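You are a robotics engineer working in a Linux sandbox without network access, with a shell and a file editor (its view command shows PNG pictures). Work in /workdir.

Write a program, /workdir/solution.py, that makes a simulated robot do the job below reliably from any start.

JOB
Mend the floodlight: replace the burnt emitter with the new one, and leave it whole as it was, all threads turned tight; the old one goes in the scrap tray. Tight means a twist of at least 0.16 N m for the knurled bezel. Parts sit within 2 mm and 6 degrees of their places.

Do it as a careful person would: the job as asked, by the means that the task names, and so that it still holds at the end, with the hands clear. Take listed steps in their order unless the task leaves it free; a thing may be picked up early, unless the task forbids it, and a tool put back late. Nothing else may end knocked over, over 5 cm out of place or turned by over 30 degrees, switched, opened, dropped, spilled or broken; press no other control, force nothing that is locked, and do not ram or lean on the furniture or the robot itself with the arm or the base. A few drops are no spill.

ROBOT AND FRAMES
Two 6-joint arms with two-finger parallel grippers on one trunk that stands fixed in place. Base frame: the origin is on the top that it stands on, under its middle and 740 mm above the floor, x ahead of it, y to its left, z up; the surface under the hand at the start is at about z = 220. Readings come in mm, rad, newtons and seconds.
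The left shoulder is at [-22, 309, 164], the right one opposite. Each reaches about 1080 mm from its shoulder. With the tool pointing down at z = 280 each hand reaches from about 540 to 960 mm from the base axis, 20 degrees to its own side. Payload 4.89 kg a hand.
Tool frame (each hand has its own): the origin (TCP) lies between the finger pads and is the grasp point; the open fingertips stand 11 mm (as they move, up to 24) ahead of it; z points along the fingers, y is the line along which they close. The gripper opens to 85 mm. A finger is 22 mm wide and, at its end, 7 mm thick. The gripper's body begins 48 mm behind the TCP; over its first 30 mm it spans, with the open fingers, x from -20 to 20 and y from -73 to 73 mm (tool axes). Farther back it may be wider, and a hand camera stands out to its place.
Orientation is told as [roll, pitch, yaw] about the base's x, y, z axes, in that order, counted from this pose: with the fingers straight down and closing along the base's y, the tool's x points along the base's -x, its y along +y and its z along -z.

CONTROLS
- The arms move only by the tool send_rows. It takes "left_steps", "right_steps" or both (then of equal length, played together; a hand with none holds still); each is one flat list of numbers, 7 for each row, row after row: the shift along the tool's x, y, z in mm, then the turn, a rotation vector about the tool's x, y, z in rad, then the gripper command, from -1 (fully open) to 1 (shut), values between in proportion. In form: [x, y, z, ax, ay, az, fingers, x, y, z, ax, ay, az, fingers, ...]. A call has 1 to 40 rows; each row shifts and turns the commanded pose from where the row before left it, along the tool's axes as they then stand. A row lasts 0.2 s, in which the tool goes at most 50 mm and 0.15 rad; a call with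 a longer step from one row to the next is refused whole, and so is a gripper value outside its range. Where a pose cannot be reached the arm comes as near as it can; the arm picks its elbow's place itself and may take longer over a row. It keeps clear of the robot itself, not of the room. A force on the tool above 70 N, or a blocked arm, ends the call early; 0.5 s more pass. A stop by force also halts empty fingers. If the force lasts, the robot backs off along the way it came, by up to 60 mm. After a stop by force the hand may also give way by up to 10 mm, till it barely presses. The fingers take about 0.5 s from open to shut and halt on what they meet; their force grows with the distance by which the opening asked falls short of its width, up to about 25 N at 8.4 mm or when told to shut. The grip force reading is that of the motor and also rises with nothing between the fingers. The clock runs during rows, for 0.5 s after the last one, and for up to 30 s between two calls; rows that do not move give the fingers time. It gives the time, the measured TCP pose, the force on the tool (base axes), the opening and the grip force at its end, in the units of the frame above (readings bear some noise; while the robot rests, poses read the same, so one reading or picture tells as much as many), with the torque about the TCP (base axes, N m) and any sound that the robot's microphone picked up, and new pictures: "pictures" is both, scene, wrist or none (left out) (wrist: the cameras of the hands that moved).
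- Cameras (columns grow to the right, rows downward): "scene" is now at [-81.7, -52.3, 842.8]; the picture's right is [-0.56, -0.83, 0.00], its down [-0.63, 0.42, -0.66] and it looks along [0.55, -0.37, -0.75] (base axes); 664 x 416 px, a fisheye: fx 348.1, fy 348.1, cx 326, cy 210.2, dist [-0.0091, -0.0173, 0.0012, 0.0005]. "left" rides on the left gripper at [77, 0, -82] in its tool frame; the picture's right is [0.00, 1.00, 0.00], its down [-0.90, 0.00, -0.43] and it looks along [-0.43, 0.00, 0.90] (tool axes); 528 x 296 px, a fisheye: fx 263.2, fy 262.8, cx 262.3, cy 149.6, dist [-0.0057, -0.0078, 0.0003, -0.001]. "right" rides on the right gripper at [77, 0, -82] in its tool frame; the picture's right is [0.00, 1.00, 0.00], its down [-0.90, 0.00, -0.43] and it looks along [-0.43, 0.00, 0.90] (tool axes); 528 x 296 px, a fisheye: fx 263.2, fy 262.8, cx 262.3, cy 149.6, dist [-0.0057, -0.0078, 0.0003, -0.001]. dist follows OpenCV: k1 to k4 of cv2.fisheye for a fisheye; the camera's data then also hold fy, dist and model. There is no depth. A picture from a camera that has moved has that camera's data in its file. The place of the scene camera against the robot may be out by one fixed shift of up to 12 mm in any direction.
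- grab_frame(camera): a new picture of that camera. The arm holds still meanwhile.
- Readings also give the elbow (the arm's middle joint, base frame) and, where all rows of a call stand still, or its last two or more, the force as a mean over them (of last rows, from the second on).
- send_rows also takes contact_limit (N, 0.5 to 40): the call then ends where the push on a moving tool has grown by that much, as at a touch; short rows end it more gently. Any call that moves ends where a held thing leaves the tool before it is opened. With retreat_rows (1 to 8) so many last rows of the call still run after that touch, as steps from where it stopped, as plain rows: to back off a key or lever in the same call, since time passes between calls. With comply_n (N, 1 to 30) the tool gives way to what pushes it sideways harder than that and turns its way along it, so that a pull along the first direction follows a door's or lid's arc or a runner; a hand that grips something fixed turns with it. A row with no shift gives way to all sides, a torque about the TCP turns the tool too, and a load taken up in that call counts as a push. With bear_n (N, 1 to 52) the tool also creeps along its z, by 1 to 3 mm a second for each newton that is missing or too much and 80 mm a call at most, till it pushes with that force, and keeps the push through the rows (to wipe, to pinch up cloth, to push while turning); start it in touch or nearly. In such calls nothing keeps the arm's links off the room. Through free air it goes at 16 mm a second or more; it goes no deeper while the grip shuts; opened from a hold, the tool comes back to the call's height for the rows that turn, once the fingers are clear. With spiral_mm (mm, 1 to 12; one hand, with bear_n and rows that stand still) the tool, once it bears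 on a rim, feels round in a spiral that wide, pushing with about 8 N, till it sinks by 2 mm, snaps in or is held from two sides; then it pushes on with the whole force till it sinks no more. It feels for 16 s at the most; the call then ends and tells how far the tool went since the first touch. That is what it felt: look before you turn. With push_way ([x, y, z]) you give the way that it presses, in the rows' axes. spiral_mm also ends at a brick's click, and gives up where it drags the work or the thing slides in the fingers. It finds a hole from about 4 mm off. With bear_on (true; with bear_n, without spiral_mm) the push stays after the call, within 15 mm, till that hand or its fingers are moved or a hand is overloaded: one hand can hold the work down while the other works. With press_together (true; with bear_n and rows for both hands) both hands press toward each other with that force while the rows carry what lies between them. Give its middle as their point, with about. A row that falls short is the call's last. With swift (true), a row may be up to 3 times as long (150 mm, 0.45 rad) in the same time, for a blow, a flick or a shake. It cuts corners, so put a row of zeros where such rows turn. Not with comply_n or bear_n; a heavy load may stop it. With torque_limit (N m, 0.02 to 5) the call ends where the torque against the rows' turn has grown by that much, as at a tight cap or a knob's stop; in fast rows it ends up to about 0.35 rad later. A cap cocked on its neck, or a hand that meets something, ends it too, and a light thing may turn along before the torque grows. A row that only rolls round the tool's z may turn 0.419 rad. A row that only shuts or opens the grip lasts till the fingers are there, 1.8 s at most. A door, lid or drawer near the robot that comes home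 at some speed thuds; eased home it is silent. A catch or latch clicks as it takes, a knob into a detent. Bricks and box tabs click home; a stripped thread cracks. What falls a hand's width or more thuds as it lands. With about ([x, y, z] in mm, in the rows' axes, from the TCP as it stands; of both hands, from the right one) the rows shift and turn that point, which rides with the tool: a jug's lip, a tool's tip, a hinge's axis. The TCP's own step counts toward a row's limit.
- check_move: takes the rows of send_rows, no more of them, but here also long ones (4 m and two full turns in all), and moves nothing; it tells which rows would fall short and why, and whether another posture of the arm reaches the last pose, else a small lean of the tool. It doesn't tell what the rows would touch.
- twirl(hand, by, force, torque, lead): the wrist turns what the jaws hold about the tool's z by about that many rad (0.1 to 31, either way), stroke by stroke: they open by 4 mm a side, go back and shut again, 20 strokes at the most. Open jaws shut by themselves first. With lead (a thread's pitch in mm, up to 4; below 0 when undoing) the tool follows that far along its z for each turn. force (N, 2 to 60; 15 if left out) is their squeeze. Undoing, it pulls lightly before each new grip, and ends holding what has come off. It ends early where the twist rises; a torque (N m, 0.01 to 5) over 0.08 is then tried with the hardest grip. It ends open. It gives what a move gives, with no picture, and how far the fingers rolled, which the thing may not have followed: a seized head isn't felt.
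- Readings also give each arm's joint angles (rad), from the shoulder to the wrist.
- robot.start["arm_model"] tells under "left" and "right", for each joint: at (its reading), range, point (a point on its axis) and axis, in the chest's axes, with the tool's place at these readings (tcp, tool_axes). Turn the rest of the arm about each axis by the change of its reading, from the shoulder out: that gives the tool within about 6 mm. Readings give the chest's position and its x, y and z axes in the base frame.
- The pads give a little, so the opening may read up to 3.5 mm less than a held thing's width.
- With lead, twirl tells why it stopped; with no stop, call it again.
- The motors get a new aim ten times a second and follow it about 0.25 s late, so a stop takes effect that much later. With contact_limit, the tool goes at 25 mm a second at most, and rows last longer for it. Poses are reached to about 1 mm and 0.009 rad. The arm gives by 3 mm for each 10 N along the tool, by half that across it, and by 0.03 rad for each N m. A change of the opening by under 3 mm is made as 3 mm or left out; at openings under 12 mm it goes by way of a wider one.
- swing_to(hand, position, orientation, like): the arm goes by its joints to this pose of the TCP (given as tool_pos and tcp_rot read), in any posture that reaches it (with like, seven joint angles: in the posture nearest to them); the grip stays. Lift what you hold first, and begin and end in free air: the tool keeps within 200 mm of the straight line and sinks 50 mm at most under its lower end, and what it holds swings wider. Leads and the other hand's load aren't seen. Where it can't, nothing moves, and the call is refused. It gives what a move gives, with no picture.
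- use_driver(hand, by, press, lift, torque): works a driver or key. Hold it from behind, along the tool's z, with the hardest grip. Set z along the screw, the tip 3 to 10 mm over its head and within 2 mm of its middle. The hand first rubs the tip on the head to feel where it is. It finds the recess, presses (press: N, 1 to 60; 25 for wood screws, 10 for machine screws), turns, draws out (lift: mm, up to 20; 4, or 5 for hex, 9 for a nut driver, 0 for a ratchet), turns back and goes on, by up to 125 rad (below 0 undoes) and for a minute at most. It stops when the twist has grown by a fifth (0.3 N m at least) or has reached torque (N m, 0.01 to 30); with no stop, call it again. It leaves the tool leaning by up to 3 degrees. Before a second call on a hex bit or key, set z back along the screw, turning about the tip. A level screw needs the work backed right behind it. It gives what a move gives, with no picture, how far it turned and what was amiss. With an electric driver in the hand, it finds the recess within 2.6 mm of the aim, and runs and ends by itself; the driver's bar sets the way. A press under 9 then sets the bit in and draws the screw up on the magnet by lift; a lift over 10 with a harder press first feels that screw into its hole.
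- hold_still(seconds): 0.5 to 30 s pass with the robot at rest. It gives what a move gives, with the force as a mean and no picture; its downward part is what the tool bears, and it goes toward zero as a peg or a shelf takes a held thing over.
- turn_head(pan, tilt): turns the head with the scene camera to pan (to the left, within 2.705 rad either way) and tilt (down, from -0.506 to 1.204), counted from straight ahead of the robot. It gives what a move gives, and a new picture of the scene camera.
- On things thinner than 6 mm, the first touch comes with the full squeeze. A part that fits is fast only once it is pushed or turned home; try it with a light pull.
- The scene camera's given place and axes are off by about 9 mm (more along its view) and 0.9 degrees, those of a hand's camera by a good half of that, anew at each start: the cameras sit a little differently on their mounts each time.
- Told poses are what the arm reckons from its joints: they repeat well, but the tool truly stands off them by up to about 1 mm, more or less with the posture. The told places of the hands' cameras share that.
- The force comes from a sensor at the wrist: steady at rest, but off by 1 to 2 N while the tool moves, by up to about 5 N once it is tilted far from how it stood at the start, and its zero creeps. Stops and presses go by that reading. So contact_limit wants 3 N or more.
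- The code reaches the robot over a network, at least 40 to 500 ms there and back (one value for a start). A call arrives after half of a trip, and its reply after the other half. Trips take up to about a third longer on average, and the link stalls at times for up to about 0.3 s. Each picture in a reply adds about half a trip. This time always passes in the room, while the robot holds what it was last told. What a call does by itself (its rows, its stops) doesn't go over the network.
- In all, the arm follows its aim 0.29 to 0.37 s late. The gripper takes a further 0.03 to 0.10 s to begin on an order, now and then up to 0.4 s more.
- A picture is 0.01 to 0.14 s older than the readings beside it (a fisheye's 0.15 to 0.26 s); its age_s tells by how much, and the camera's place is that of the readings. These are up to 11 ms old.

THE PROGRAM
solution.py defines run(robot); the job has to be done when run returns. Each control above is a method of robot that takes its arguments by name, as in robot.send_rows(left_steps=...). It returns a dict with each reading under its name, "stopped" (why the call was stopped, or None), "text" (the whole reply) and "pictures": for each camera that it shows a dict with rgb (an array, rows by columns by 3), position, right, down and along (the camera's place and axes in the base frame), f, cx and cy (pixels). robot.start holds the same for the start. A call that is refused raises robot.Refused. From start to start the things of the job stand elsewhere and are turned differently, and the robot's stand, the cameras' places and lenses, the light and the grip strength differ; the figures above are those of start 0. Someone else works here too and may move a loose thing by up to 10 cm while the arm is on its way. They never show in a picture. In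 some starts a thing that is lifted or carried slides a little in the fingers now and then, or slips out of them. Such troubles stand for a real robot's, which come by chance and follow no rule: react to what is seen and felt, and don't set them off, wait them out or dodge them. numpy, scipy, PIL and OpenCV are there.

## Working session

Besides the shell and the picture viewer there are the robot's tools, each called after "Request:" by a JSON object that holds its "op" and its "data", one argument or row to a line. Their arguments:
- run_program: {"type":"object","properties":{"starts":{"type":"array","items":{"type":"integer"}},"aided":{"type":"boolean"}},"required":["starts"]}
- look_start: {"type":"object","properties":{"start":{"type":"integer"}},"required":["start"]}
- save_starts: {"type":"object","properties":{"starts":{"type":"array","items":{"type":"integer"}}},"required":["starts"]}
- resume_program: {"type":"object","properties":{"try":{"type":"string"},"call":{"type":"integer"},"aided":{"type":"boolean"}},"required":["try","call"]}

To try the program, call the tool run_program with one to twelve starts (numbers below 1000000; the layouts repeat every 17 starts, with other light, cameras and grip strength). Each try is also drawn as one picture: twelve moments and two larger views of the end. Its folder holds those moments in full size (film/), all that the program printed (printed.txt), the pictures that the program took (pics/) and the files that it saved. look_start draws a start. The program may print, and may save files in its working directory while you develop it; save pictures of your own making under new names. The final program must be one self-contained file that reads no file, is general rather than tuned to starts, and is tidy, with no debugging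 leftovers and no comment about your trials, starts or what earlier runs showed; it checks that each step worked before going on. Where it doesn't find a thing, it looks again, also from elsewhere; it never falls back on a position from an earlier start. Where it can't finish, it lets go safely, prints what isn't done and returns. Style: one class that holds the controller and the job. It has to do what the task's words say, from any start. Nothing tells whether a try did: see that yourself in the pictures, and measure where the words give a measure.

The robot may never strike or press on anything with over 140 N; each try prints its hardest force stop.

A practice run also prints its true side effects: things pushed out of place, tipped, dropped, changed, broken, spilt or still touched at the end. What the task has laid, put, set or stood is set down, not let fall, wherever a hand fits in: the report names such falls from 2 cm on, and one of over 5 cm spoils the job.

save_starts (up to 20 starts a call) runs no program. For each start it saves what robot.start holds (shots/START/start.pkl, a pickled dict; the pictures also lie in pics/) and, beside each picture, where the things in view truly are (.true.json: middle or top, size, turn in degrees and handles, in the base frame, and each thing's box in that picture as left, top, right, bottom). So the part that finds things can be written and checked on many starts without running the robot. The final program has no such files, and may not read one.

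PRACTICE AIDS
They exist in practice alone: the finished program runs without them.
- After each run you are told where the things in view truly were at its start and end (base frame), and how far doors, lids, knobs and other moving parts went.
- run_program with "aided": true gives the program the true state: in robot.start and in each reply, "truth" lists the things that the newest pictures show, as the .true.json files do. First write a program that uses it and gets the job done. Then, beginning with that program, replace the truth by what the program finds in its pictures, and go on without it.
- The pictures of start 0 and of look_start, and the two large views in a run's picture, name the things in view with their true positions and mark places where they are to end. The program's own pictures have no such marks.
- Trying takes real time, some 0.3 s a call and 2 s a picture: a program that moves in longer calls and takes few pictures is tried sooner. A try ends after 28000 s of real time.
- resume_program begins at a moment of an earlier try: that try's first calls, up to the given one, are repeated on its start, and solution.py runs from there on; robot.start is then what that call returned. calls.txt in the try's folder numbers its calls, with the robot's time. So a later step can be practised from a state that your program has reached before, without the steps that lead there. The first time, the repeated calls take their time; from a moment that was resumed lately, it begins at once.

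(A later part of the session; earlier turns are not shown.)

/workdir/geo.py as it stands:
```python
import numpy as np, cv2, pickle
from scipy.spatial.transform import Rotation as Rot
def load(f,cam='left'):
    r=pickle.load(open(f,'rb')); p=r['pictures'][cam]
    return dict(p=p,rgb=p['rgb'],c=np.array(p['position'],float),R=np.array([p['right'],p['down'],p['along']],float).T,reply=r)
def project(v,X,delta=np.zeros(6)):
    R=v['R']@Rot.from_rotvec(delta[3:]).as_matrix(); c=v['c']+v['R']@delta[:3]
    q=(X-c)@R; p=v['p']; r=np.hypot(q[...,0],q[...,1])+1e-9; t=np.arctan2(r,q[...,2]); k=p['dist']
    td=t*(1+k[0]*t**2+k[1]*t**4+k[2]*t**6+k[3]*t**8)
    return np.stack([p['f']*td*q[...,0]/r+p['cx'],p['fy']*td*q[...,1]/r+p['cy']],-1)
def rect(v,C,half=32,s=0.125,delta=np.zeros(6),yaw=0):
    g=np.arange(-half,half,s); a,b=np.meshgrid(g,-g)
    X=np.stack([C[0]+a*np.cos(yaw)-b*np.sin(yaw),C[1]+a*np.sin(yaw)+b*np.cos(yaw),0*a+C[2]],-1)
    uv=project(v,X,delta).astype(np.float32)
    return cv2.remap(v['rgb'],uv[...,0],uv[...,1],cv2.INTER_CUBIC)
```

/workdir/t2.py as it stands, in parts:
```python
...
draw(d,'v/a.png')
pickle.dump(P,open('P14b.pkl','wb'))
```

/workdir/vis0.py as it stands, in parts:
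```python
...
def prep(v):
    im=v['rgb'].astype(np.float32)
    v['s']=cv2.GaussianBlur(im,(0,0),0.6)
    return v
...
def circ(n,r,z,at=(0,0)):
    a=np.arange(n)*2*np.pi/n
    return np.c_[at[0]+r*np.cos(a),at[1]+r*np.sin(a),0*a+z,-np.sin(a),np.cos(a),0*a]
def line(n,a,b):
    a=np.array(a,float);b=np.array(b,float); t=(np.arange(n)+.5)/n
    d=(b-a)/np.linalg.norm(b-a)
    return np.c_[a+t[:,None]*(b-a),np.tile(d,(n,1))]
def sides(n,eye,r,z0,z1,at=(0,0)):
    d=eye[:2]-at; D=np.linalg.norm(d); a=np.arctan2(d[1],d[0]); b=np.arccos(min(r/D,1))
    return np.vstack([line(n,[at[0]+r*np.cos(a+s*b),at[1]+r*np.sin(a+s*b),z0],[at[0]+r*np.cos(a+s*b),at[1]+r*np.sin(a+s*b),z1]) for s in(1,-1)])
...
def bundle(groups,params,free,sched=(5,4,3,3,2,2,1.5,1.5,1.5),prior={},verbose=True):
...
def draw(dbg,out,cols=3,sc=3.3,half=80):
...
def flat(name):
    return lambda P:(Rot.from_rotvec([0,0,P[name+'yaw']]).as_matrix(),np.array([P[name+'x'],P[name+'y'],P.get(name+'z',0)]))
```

View /workdir/v/a.png

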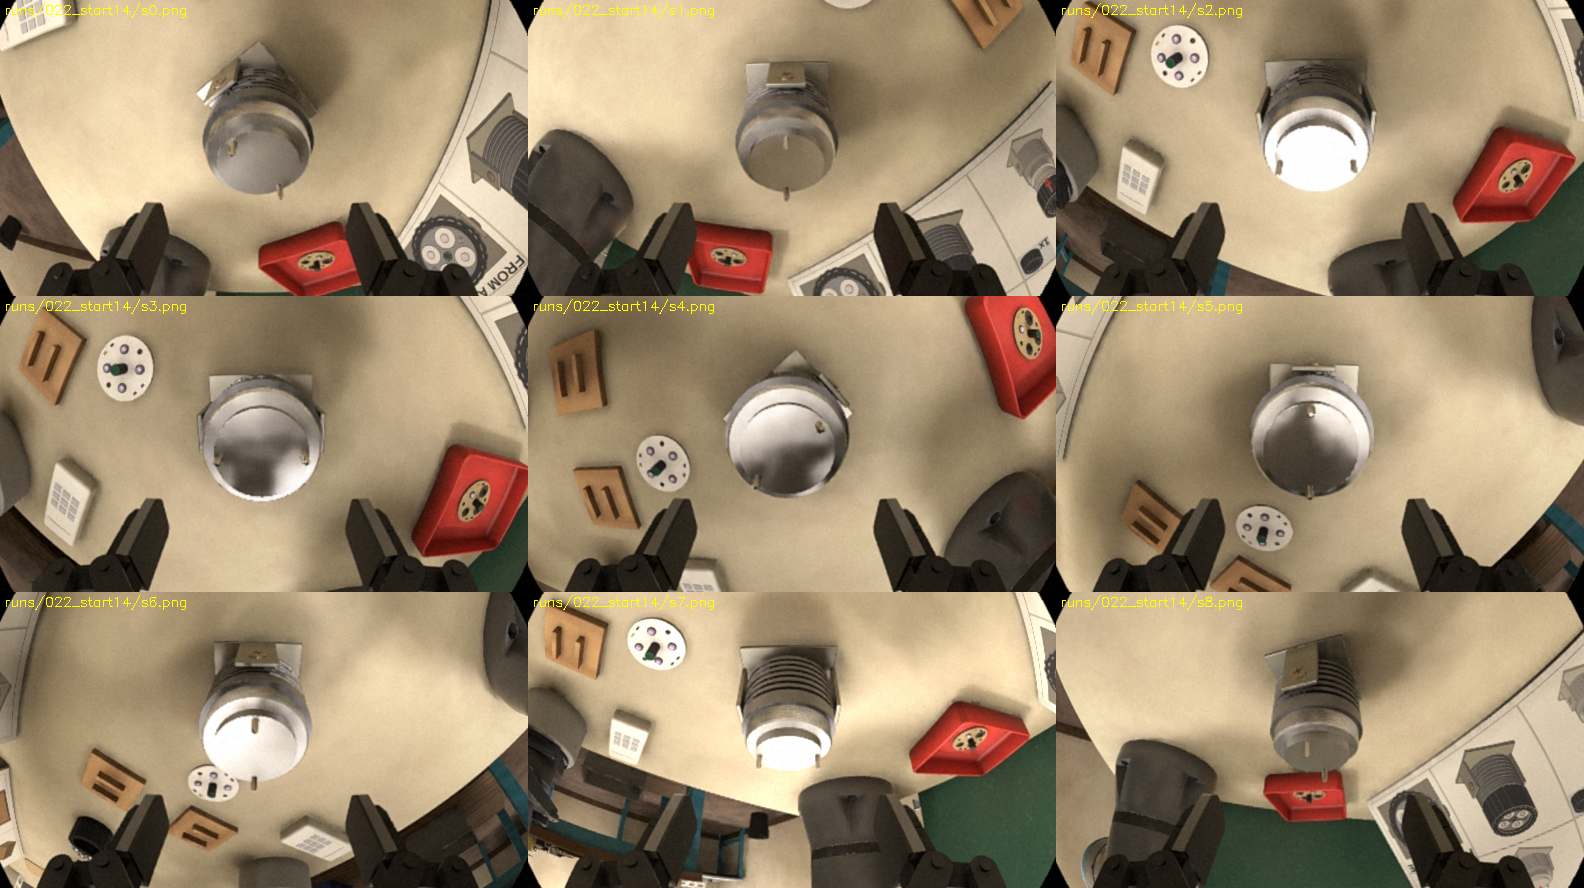

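View /workdir/runs/022_start14/film.png

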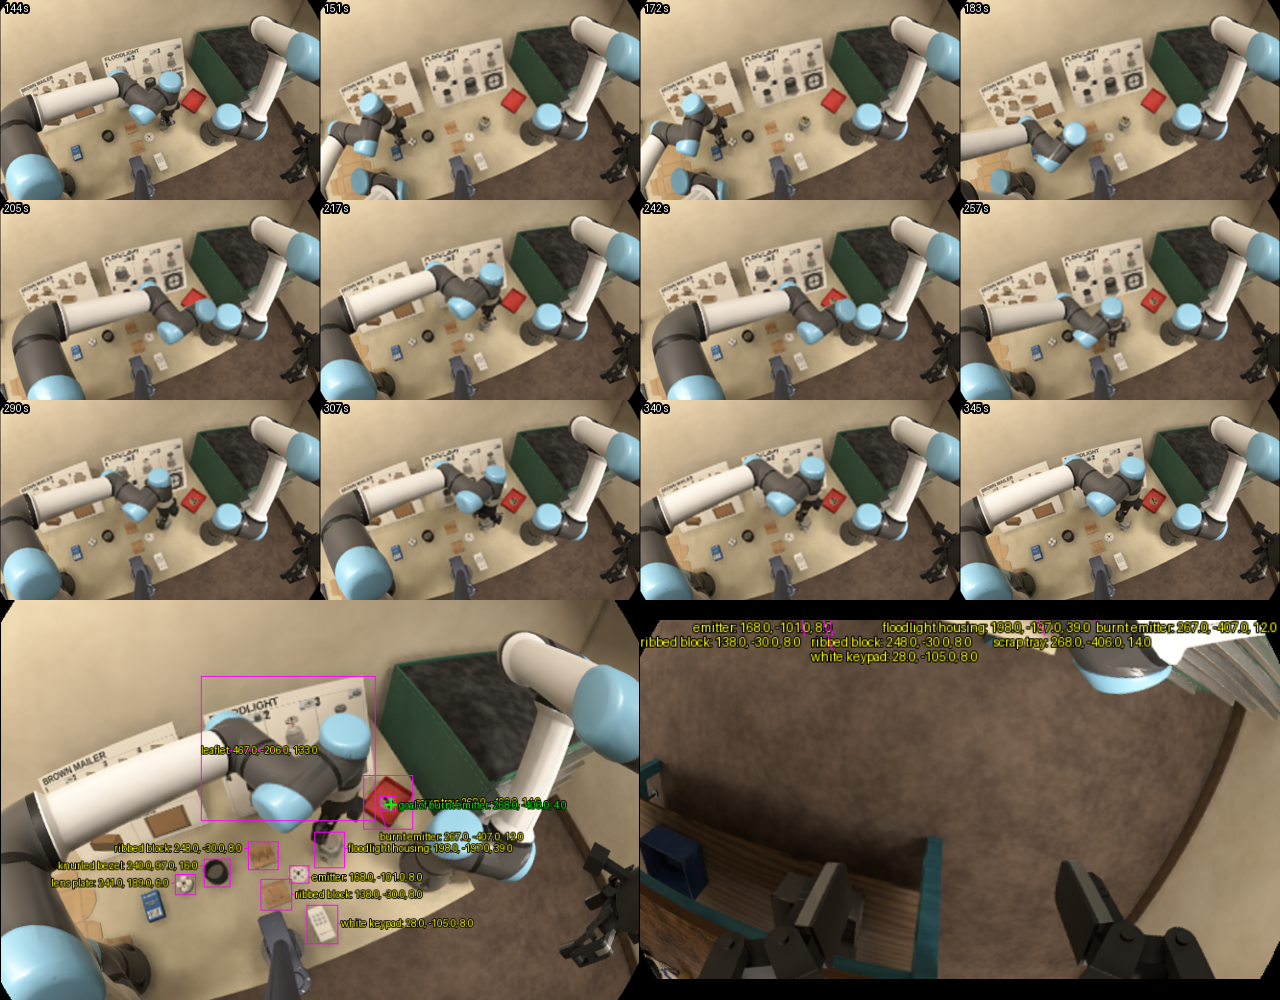

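```bash
cd /workdir; cat > t3.py <<'E'
from vis0 import *
P=pickle.load(open('P14b.pkl','rb')); dl=np.array([P['c%d'%i] for i in range(6)])
C=np.array([197,-197.7,0.5]); yaw=np.radians(-51.3)
ims=[]
for n,ang in [('s7',yaw),('s2',yaw),('s1',yaw+np.pi/2)]:
    v=geo.load(f'runs/022_start14/{n}.pkl')
    s=0.16; a=np.arange(-40,40,s); z=np.arange(95,-45,-s); A,Z=np.meshgrid(a,z)
    X=C+np.stack([A*np.cos(ang),A*np.sin(ang),Z],-1)
    uv=geo.project(v,X,dl).astype(np.float32)
    im=cv2.remap(v['rgb'],uv[...,0],uv[...,1],cv2.INTER_CUBIC)[...,::-1].copy()
    for zz in range(0,90,10):
        y=int((95-zz)/s); cv2.line(im,(0,y),(25,y),(0,0,255),1); cv2.putText(im,str(zz),(0,y-2),0,.4,(0,0,255))
    for aa in range(-30,40,10):
        x=int((aa+40)/s); cv2.line(im,(x,0),(x,20),(0,0,255),1)
    ims.append(im)
cv2.imwrite('v/a.png',np.hstack(ims))
E
python3 t3.py
```

```text
(no output)
```

View /workdir/v/a.png

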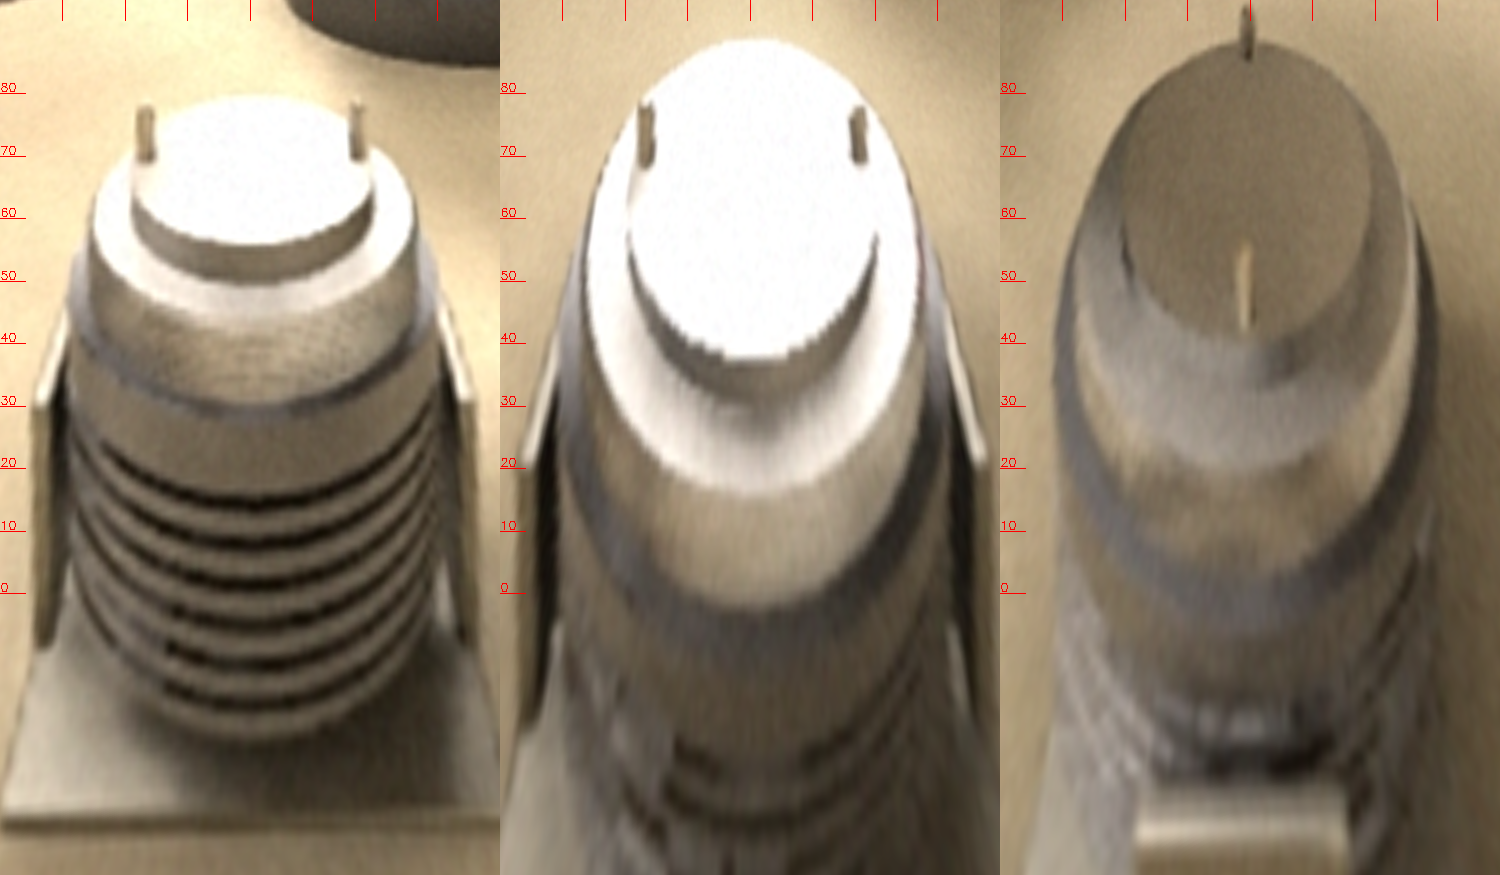

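```bash
cd /workdir; cat > t4.py <<'E'
from vis0 import *
P=pickle.load(open('P14b.pkl','rb'))
def housing(P,eye):
    a,b,t=P['pa'],P['pb'],P['pt']
    c=[circ(90,P['nR'],P['nT']),circ(60,P['dR'],P['dT']),circ(90,P['hR'],P['hT']),circ(60,P['dR'],P['nT']),circ(90,P['nR'],P['hT'])]
    for s in(1,-1):
        c+=[line(30,[s*a,-b,t],[s*a,b,t]),line(30,[-a,s*b,t],[a,s*b,t])]
        c+=[line(12,[s*P['uo'],-P['uw'],P['uT']],[s*P['uo'],P['uw'],P['uT']]),line(12,[s*P['ui'],-P['uw'],P['uT']],[s*P['ui'],P['uw'],P['uT']])]
        c+=[line(2,[s*P['ui'],q*P['uw'],P['uT']],[s*P['uo'],q*P['uw'],P['uT']]) for q in (1,-1)]
        c+=[sides(8,eye,P['pr'],70.5,77,(s*P['pin'],0)),circ(10,P['pr'],P['pT'],(s*P['pin'],0))]
    return np.vstack(c),[(0,0,0,P['hR'],6,P['hT']),(0,0,0,P['nR'],50,P['nT']),(0,0,0,P['dR'],60,P['dT'])]
P.update(pa=33,pb=29,pt=2,nR=25.5,nT=64,dR=19.5,dT=70,hR=29,hT=52,uo=33,ui=31,uw=11,uT=40,pr=1.25,pT=78,pin=17)
V=[prep(geo.load(f'runs/022_start14/s{i}.pkl')) for i in range(9)]+[prep(geo.load(f'runs/021_start14/pins{i}.pkl')) for i in range(6)]
G=[];fr=[];prior={}
for i,v in enumerate(V):
    n='V%d'%i; P.update({n+'x':197 if i<9 else 196.1,n+'y':-197.7 if i<9 else -195.9,n+'z':0.6,n+'yaw':np.radians(-51.3)})
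    G.append(([v],housing,flat(n))); fr+=[n+'x',n+'y',n+'yaw']
import vis0
P,d=bundle(G,P,fr,sched=(3,2,2),verbose=False)
dims='pa pb pt nR nT dR dT hR hT uo ui uw uT pr pT pin'.split()
P,d=bundle(G,P,dims+fr,sched=(2,2,1.5,1.5,1.5))
draw([d[i] for i in (0,1,2,3,7,12)],'v/a.png')
E
python3 t4.py
```

```text
rms 0.338 inl 0.56
pa=32.873(0.16), pb=27.702(0.14), pt=0.522(0.80), nR=25.039(0.11), nT=63.530(0.46), dR=19.480(0.09), dT=69.447(0.43), hR=29.112(0.12), hT=52.655(0.53), uo=32.428(0.15), ui=30.479(0.14), uw=10.531(0.11), uT=39.794(0.59), pr=1.385(0.03), pT=76.993(0.41), pin=16.940(0.08), V0x=196.612(0.06), V0y=-198.417(0.36), V0yaw=-0.888(0.01), V1x=196.579(0.23), V1y=-198.159(0.30), V1yaw=-0.903(0.01), V2x=197.136(0.28), V2y=-198.098(0.22), V2yaw=-0.930(0.01), V3x=196.831(0.14), V3y=-198.190(0.12), V3yaw=-0.899(0.00), V4x=196.825(0.17), V4y=-198.165(0.05), V4yaw=-0.898(0.00), V5x=196.647(0.11), V5y=-198.103(0.13), V5yaw=-0.888(0.00), V6x=196.784(0.22), V6y=-198.226(0.27), V6yaw=-0.896(0.00), V7x=197.241(0.55), V7y=-197.942(0.43), V7yaw=-0.909(0.01), V8x=196.700(0.27), V8y=-197.700(0.67), V8yaw=-0.906(0.01), V9x=195.652(0.06), V9y=-195.460(0.23), V9yaw=-0.896(0.01), V10x=196.218(0.07), V10y=-196.499(0.07), V10yaw=-0.893(0.01), V11x=195.934(0.19), V11y=-195.739(0.12), V11yaw=-0.908(0.01), V12x=195.721(0.07), V12y=-196.173(0.07), V12yaw=-0.901(0.01), V13x=196.144(0.19), V13y=-196.217(0.13), V13yaw=-0.906(0.01), V14x=195.708(0.06), V14y=-195.915(0.06), V14yaw=-0.898(0.00)
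```

View /workdir/v/a.png

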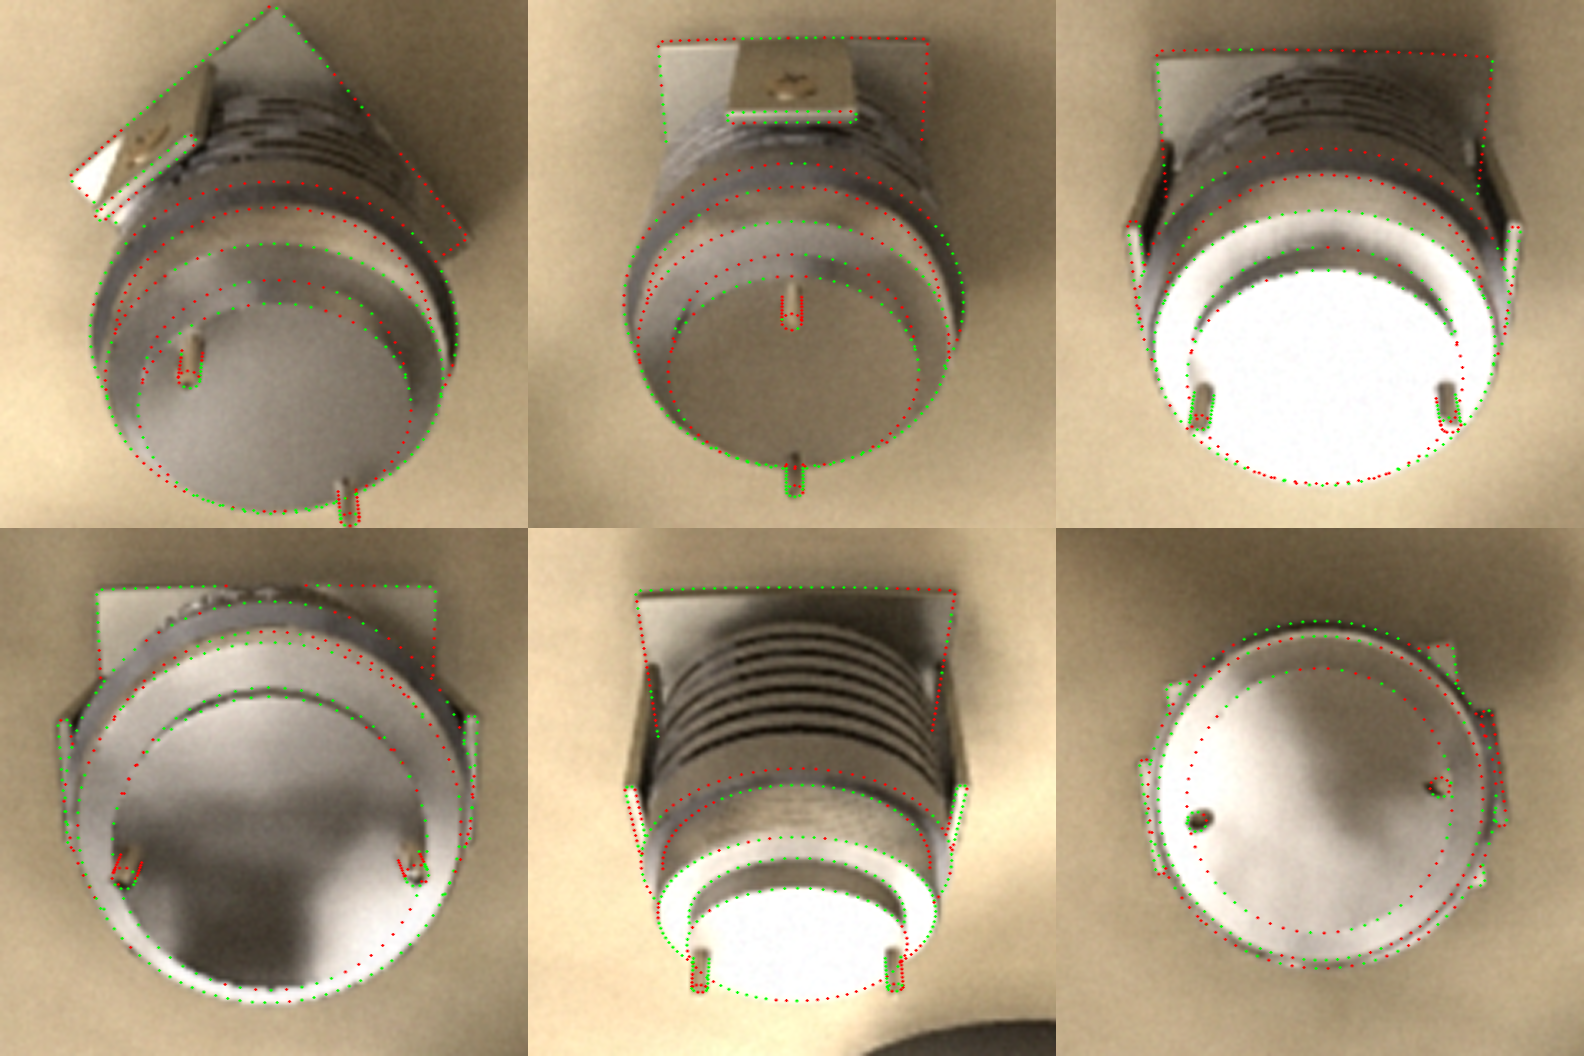

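```bash
cd /workdir; cat > src/a_geometry.py <<'E'
"""Mends the floodlight with the left arm, guided by the left hand's camera.

Lengths are in mm, angles in rad, forces in N. Poses are 4 x 4 matrices in the base frame.
A part's frame has its origin in the middle of its underside, z along its axis and x along
the line through the two pins.
"""

from collections import namedtuple
from itertools import product

import cv2
import numpy as np
from scipy import ndimage
from scipy.spatial.transform import Rotation

# ---------------------------------------------------------------------------- poses

DOWN = np.diag([-1.0, 1.0, -1.0, 1.0])
WRIST_MIDDLE = -1.4  # the yaw in the middle of the left wrist's range over the bench


def rigid(position=(0, 0, 0), turn=(0, 0, 0)):
    pose = np.eye(4)
    pose[:3, :3] = Rotation.from_rotvec(turn).as_matrix()
    pose[:3, 3] = position
    return pose


def standing(x, y, z, yaw=0.0):
    return rigid((x, y, z), (0, 0, yaw))


def hand_at(x, y, z, yaw, pitch=0.0):
    """A tool pose with the fingers down; a positive pitch raises the camera's side."""
    return standing(x, y, z, yaw) @ rigid(turn=(0, pitch, 0)) @ DOWN


def raised(pose, height):
    return rigid((0, 0, height)) @ pose


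def inverse(pose):
    return np.linalg.inv(pose)


def apply(pose, points):
    return np.asarray(points) @ pose[:3, :3].T + pose[:3, 3]


def turn_of(pose):
    return Rotation.from_matrix(pose[:3, :3]).as_rotvec()


def wrap(angle, period=2 * np.pi):
    return (angle + period / 2) % period - period / 2


def yaw_of(pose):
    return np.arctan2(pose[1, 0] - pose[0, 1], pose[0, 0] + pose[1, 1])


def tilt_of(pose):
    return np.arccos(np.clip(pose[2, 2], -1, 1))


def apart(a, b):
    """The level distance between two poses."""
    return np.linalg.norm(a[:2, 3] - b[:2, 3])


def tool_numbers(tool):
    """A tool pose as position, lean and yaw, which blend without winding up the wrist."""
    yaw = WRIST_MIDDLE + wrap(yaw_of(tool @ DOWN) - WRIST_MIDDLE)
    lean = turn_of(tool @ DOWN @ standing(0, 0, 0, -yaw))
    return np.array([*tool[:3, 3], *lean[:2], yaw])


def tool_from(numbers):
    return rigid(numbers[:3], (*numbers[3:5], 0)) @ hand_at(0, 0, 0, numbers[5])


def between(start, goal, step, angle):
    """The tool poses after start up to goal, at most a step and an angle from each other."""
    a, b = tool_numbers(start), tool_numbers(goal)
    count = int(max(np.linalg.norm((b - a)[:3]) / step, np.linalg.norm((b - a)[3:]) / angle)) + 1
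    return [tool_from(numbers) for numbers in np.linspace(a, b, count + 1)[1:]]


def rows_through(poses):
    """The shift and turn from each pose to the next, along the tool's axes."""
    steps = [inverse(a) @ b for a, b in zip(poses, poses[1:])]
    return [[*step[:3, 3], *turn_of(step)] for step in steps]


E
cat > src/b_shapes.py <<'E'
# ---------------------------------------------------------------------------- shapes

# edges: rows of point and direction. solids: upright tubes (x, y, inner, outer, bottom, top)
# that hide edges; their outlines count as edges too.
Shape = namedtuple("Shape", "edges solids")


def circle(radius, z, x=0.0, y=0.0):
    angles = np.linspace(0, 2 * np.pi, int(10 + 2.6 * radius), endpoint=False)
    cos, sin, zero = np.cos(angles), np.sin(angles), 0 * angles
    return np.column_stack([x + radius * cos, y + radius * sin, z + zero, -sin, cos, zero])


def line(start, end, gap=2.0):
    along = np.subtract(end, start)
    length = np.linalg.norm(along)
    count = int(length / gap) + 1
    points = start + np.outer((np.arange(count) + 0.5) / count, along)
    return np.column_stack([points, np.tile(along / length, (count, 1))])


def rectangle(x0, x1, y0, y1, z):
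    corners = [(x0, y0, z), (x1, y0, z), (x1, y1, z), (x0, y1, z)]
    return np.vstack([line(corners[i - 1], corners[i]) for i in range(4)])


def stacked(*layers):
    """One shape made of (shape, height) pairs."""
    return Shape(np.vstack([shape.edges + (0, 0, z, 0, 0, 0) for shape, z in layers]),
                 np.vstack([shape.solids + (0, 0, 0, 0, z, z) for shape, z in layers]))


PINS = [(17.0, 0.0), (-17.0, 0.0)]
LEDS = list(product((9.55, -9.55), repeat=2))
PIN_TOP = 78.0

HOUSING_SHAPE = Shape(
    np.vstack([rectangle(-32.8, 32.8, -27.8, 27.8, 1.5),
               rectangle(30.5, 32.5, -10.5, 10.5, 40), rectangle(-32.5, -30.5, -10.5, 10.5, 40),
               circle(29, 53), circle(25.1, 64), circle(19.5, 69.5),
               *[circle(1.35, 77.2, *pin) for pin in PINS]]),
    np.array([(0, 0, 0, 29, 6, 53), (0, 0, 0, 25.1, 53, 64), (0, 0, 0, 19.5, 64, 69.5),
              *[(*pin, 0, 1.35, 69.5, 77.2) for pin in PINS]]))
EMITTER_SHAPE = Shape(
    np.vstack([circle(23, 3), circle(3.9, 15), *[circle(1.9, 3, *pin) for pin in PINS],
               *[circle(3.55, 3.4, *led) for led in LEDS]]),
    np.array([(0, 0, 0, 23, 0, 3), (0, 0, 0, 3.9, 3, 15)]))
LENS_SHAPE = Shape(
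    np.vstack([circle(24, 11), circle(24, 0), circle(4.6, 11),
               *[circle(1.9, 11, *pin) for pin in PINS], *[circle(7.75, 11, *led) for led in LEDS]]),
    np.array([(0, 0, 0, 24, 0, 11)]))
BEZEL_SHAPE = Shape(
    np.vstack([circle(22, 31.5), circle(29.7, 31.5), circle(29.7, 0), circle(26, 0)]),
    np.array([(0, 0, 26, 29.7, 0, 28), (0, 0, 22, 29.7, 28, 31.5)]))

# seat: the height of its underside on the housing. width: where the fingers take it.
# depth: the TCP's height over its underside in that grip. opening: of the fingers going in.
Part = namedtuple("Part", "name radius height seat width depth opening")
HOUSING = Part("housing", 44, 78, 0, 58, 0, 85)
BURNT = Part("burnt emitter", 23, 15, 69.5, 8, 28.5, 24)
NEW = Part("new emitter", 23, 15, 69.5, 8, 28.5, 24)
LENS = Part("lens plate", 24, 11, 72.5, 48, 23, 62)
BEZEL = Part("bezel", 30, 32, 56, 60, 28, 74)
SHAPES = {HOUSING: HOUSING_SHAPE, BURNT: EMITTER_SHAPE, NEW: EMITTER_SHAPE,
          LENS: LENS_SHAPE, BEZEL: BEZEL_SHAPE}


def visible_edges(shape, eye):
    """The edges and outlines of a shape that show from a point in its frame."""
    edges = [shape.edges]
    for x, y, _, radius, bottom, top in shape.solids:
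        way = np.arctan2(eye[1] - y, eye[0] - x)
        spread = np.arccos(min(radius / (np.hypot(eye[0] - x, eye[1] - y) + 1e-6), 1))
        if spread > 0.5 and top - bottom > 5:
            for angle in (way - spread, way + spread):
                foot = (x + radius * np.cos(angle), y + radius * np.sin(angle))
                edges.append(line((*foot, bottom), (*foot, top), 3.0 if radius > 5 else 1.3))
    edges = np.vstack(edges)
    points, rays = edges[:, :3], eye - edges[:, :3] + 1e-9
    hidden = np.zeros(len(edges), bool)
    for x, y, inner, outer, bottom, top in shape.solids:
        ends = (np.array([[bottom + 0.3], [top - 0.3]]) - points[:, 2]) / rays[:, 2]
        first, last = np.maximum(ends.min(0), 0), np.minimum(ends.max(0), 1)
        offset, level = points[:, :2] - (x, y), rays[:, :2]
        nearest = np.clip(-(offset * level).sum(1) / (level * level).sum(1), first, last)
        radii = np.linalg.norm(offset + np.array([nearest, first, last])[..., None] * level, axis=2)
        hidden |= (last > first) & (radii[0] < outer - 0.3) & (radii[1:].max(0) > inner + 0.3)
    return edges[~hidden]


def fingertip(opening):
    """How far the fingertips stand ahead of the TCP."""
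    return np.sqrt(57 ** 2 - (opening / 2 - 6) ** 2) - 33


def box(xs, ys, zs):
    return np.array(list(product(*[np.linspace(*ends, 4) for ends in (xs, ys, zs)])))


def finger_boxes(opening):
    tip, half = fingertip(opening), opening / 2
    boxes = [box((-11, 11), (half, half + 8), (tip - 38, tip)),
             box((-14, 14), (half + 2, half + 18), (tip - 45, tip - 20)),
             box((-20, 20), (max(half - 12, 0), half + 30), (-70, tip - 36))]
    return boxes + [points * (1, -1, 1) for points in boxes]


def outline_points(part):
    return np.vstack([circle(part.radius, z)[::3, :3] for z in (0, part.height)])


E
cat > src/c_vision.py <<'E'
# ---------------------------------------------------------------------------- vision

# camera: its pose (x right, y down, z along). clear: the pixels that the hand doesn't cover.
View = namedtuple("View", "camera optics image clear")


def project(view, points):
    local = (points - view.camera[:3, 3]) @ view.camera[:3, :3]
    across = np.hypot(local[..., 0], local[..., 1]) + 1e-9
    angle = np.arctan2(across, local[..., 2])
    focal, centre, distortion = view.optics
    bent = angle * np.polyval([*distortion[::-1], 1], np.minimum(angle, 1.5) ** 2)
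    return local[..., :2] * (bent / across)[..., None] * focal + centre


def sample(image, pixels):
    pixels = pixels.astype(np.float32)
    return cv2.remap(image, pixels[..., 0], pixels[..., 1], cv2.INTER_LINEAR)


def make_view(picture, mount, covers, margin):
    """Prepares a picture; covers are point clouds whose hulls hide what lies behind them."""
    camera = np.eye(4)
    camera[:3] = np.column_stack([picture[key] for key in ("right", "down", "along", "position")])
    optics = (np.array([picture["f"], picture.get("fy", picture["f"])]),
              np.array([picture["cx"], picture["cy"]]), list(picture.get("dist", [0])))
    image = cv2.GaussianBlur(picture["rgb"].astype(np.float32), (0, 0), 0.7)
    covered = np.pad(np.zeros(np.subtract(image.shape[:2], 2), np.uint8), 1)
    view = View(camera @ mount, optics, image, None)
    for points in covers:
        cv2.fillConvexPoly(covered, cv2.convexHull(project(view, points).astype(np.int32)), 1)
    clear = ndimage.distance_transform_edt(covered == 0) > margin if covers else covered == 0
    clear[:3] = clear[-3:] = clear[:, :3] = clear[:, -3:] = False
    return view._replace(clear=clear.astype(np.float32))


E
cat > t5.py <<'E'
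for f in 'a_geometry b_shapes c_vision'.split(): exec(open(f'src/{f}.py').read())
import pickle
def mount_of(f):
    P=pickle.load(open(f,'rb')); return rigid([P['c0'],P['c1'],P['c2']],[P['c3'],P['c4'],P['c5']])
NOM=np.eye(4); a=np.arctan2(.4285,.9035); NOM[:3,:3]=np.array([[0,1,0],[-np.cos(a),0,-np.sin(a)],[-np.sin(a),0,np.cos(a)]]).T; NOM[:3,3]=(77,0,-82)
ims=[]
for f,w,m in [('021_start14/pins0',85,1),('021_start14/ho0',24,1),('021_start14/ho2',8,1),('013_start3/hl',48,0),('013_start3/hb',60,0),('013_start3/pins0',85,0)]:
    p=pickle.load(open(f'runs/{f}.pkl','rb'))['pictures']['left']
    v=make_view(p,np.eye(4),[],0); tool=v.camera@inverse(NOM)
    v=make_view(p,mount_of('P14b.pkl') if m else np.eye(4),[apply(tool,b) for b in finger_boxes(w)],0)
    im=np.clip(255*(p['rgb']/255.)**.6,0,255).astype(np.uint8)[...,::-1].copy()
    im=cv2.resize(im,None,fx=1.5,fy=1.5)
    for b in finger_boxes(w):
        h=cv2.convexHull((project(v,apply(tool,b))*1.5).astype(np.int32)); cv2.polylines(im,[h],True,(0,255,0),1)
    ims.append(im)
    print(np.round(tool[:3],3))
cv2.imwrite('v/a.png',np.vstack([np.hstack(ims[i:i+2]) for i in (0,2,4)]))
E
python3 t5.py | head -3; python3 -c "
import pickle,numpy as np
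for s in range(17):
    d=pickle.load(open(f'shots/{s}/start.pkl','rb')); p=d['pictures']['left']
    print(s,np.round(np.array(p['position'])-d['left_tool_pos'],1),p['along'],p['f'],p['cx'],p['cy'],p['rgb'].shape,d['left_tcp_rot'])
"
```

```text
[[ 2.00000e-03  1.00000e+00 -1.00000e-03  1.95305e+02]
 [ 1.00000e+00 -2.00000e-03  4.00000e-03 -2.19059e+02]
 [ 4.00000e-03 -1.00000e-03 -1.00000e+00  1.04383e+02]]
0 [-76.3  -0.9  81.9] [ 4.303e-01 -6.000e-04 -9.027e-01] 263.2 262.3 149.6 (296, 528, 3) [0.0, 0.0, 0.0]
1 [-76.5   1.6  81.9] [ 4.307e-01 -4.000e-04 -9.025e-01] 263.2 262.3 149.6 (296, 528, 3) [0.0, 0.0, 0.0]
2 [-78.2   0.3  81.8] [ 0.4309 -0.     -0.9024] 263.2 262.3 149.6 (296, 528, 3) [0.0, 0.0, 0.0]
3 [-77.4   1.7  82. ] [ 4.292e-01  6.000e-04 -9.032e-01] 263.2 262.3 149.6 (296, 528, 3) [0.0, 0.0, 0.0]
4 [-78.4  -0.3  81.8] [ 0.4281 -0.0011 -0.9037] 263.2 262.3 149.6 (296, 528, 3) [0.0, 0.0, 0.0]
5 [-75.5  -1.2  82. ] [ 0.4309 -0.0016 -0.9024] 263.2 262.3 149.6 (296, 528, 3) [-0.002, 0.0, 0.0]
6 [-76.3   1.1  81.7] [ 4.327e-01 -4.000e-04 -9.015e-01] 263.2 262.3 149.6 (296, 528, 3) [0.0, -0.002, 0.0]
7 [-76.9  -1.2  81.8] [ 4.338e-01  1.000e-04 -9.010e-01] 263.2 262.3 149.6 (296, 528, 3) [0.0, -0.002, 0.0]
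8 [-78.4  -0.8  81.8] [ 4.329e-01 -3.000e-04 -9.015e-01] 263.2 262.3 149.6 (296, 528, 3) [0.0, -0.002, 0.0]
9 [-77.    1.5  82. ] [ 4.309e-01 -5.000e-04 -9.024e-01] 263.2 262.3 149.6 (296, 528, 3) [0.0, 0.0, 0.0]
10 [-78.6   0.   82. ] [ 0.4308  0.0015 -0.9024] 263.2 262.3 149.6 (296, 528, 3) [0.0, 0.0, 0.0]
11 [-77.9   1.   81.9] [ 0.4292 -0.0012 -0.9032] 263.2 262.3 149.6 (296, 528, 3) [0.0, 0.002, -0.001]
12 [-76.4  -1.6  81.9] [ 0.4291  0.0012 -0.9033] 263.2 262.3 149.6 (296, 528, 3) [0.002, 0.001, 0.002]
13 [-77.4   1.5  82.1] [ 4.309e-01 -7.000e-04 -9.024e-01] 263.2 262.3 149.6 (296, 528, 3) [0.0, 0.0, 0.0]
14 [-78.1  -1.3  81.8] [ 4.318e-01  5.000e-04 -9.020e-01] 263.2 262.3 149.6 (296, 528, 3) [0.0, 0.0, 0.0]
15 [-78.5  -0.2  81.9] [ 4.302e-01  1.000e-04 -9.027e-01] 263.2 262.3 149.6 (296, 528, 3) [0.0, 0.0, 0.0]
16 [-75.3   0.1  81.9] [ 0.4304  0.0018 -0.9026] 263.2 262.3 149.6 (296, 528, 3) [0.0, 0.0, 0.0]
```

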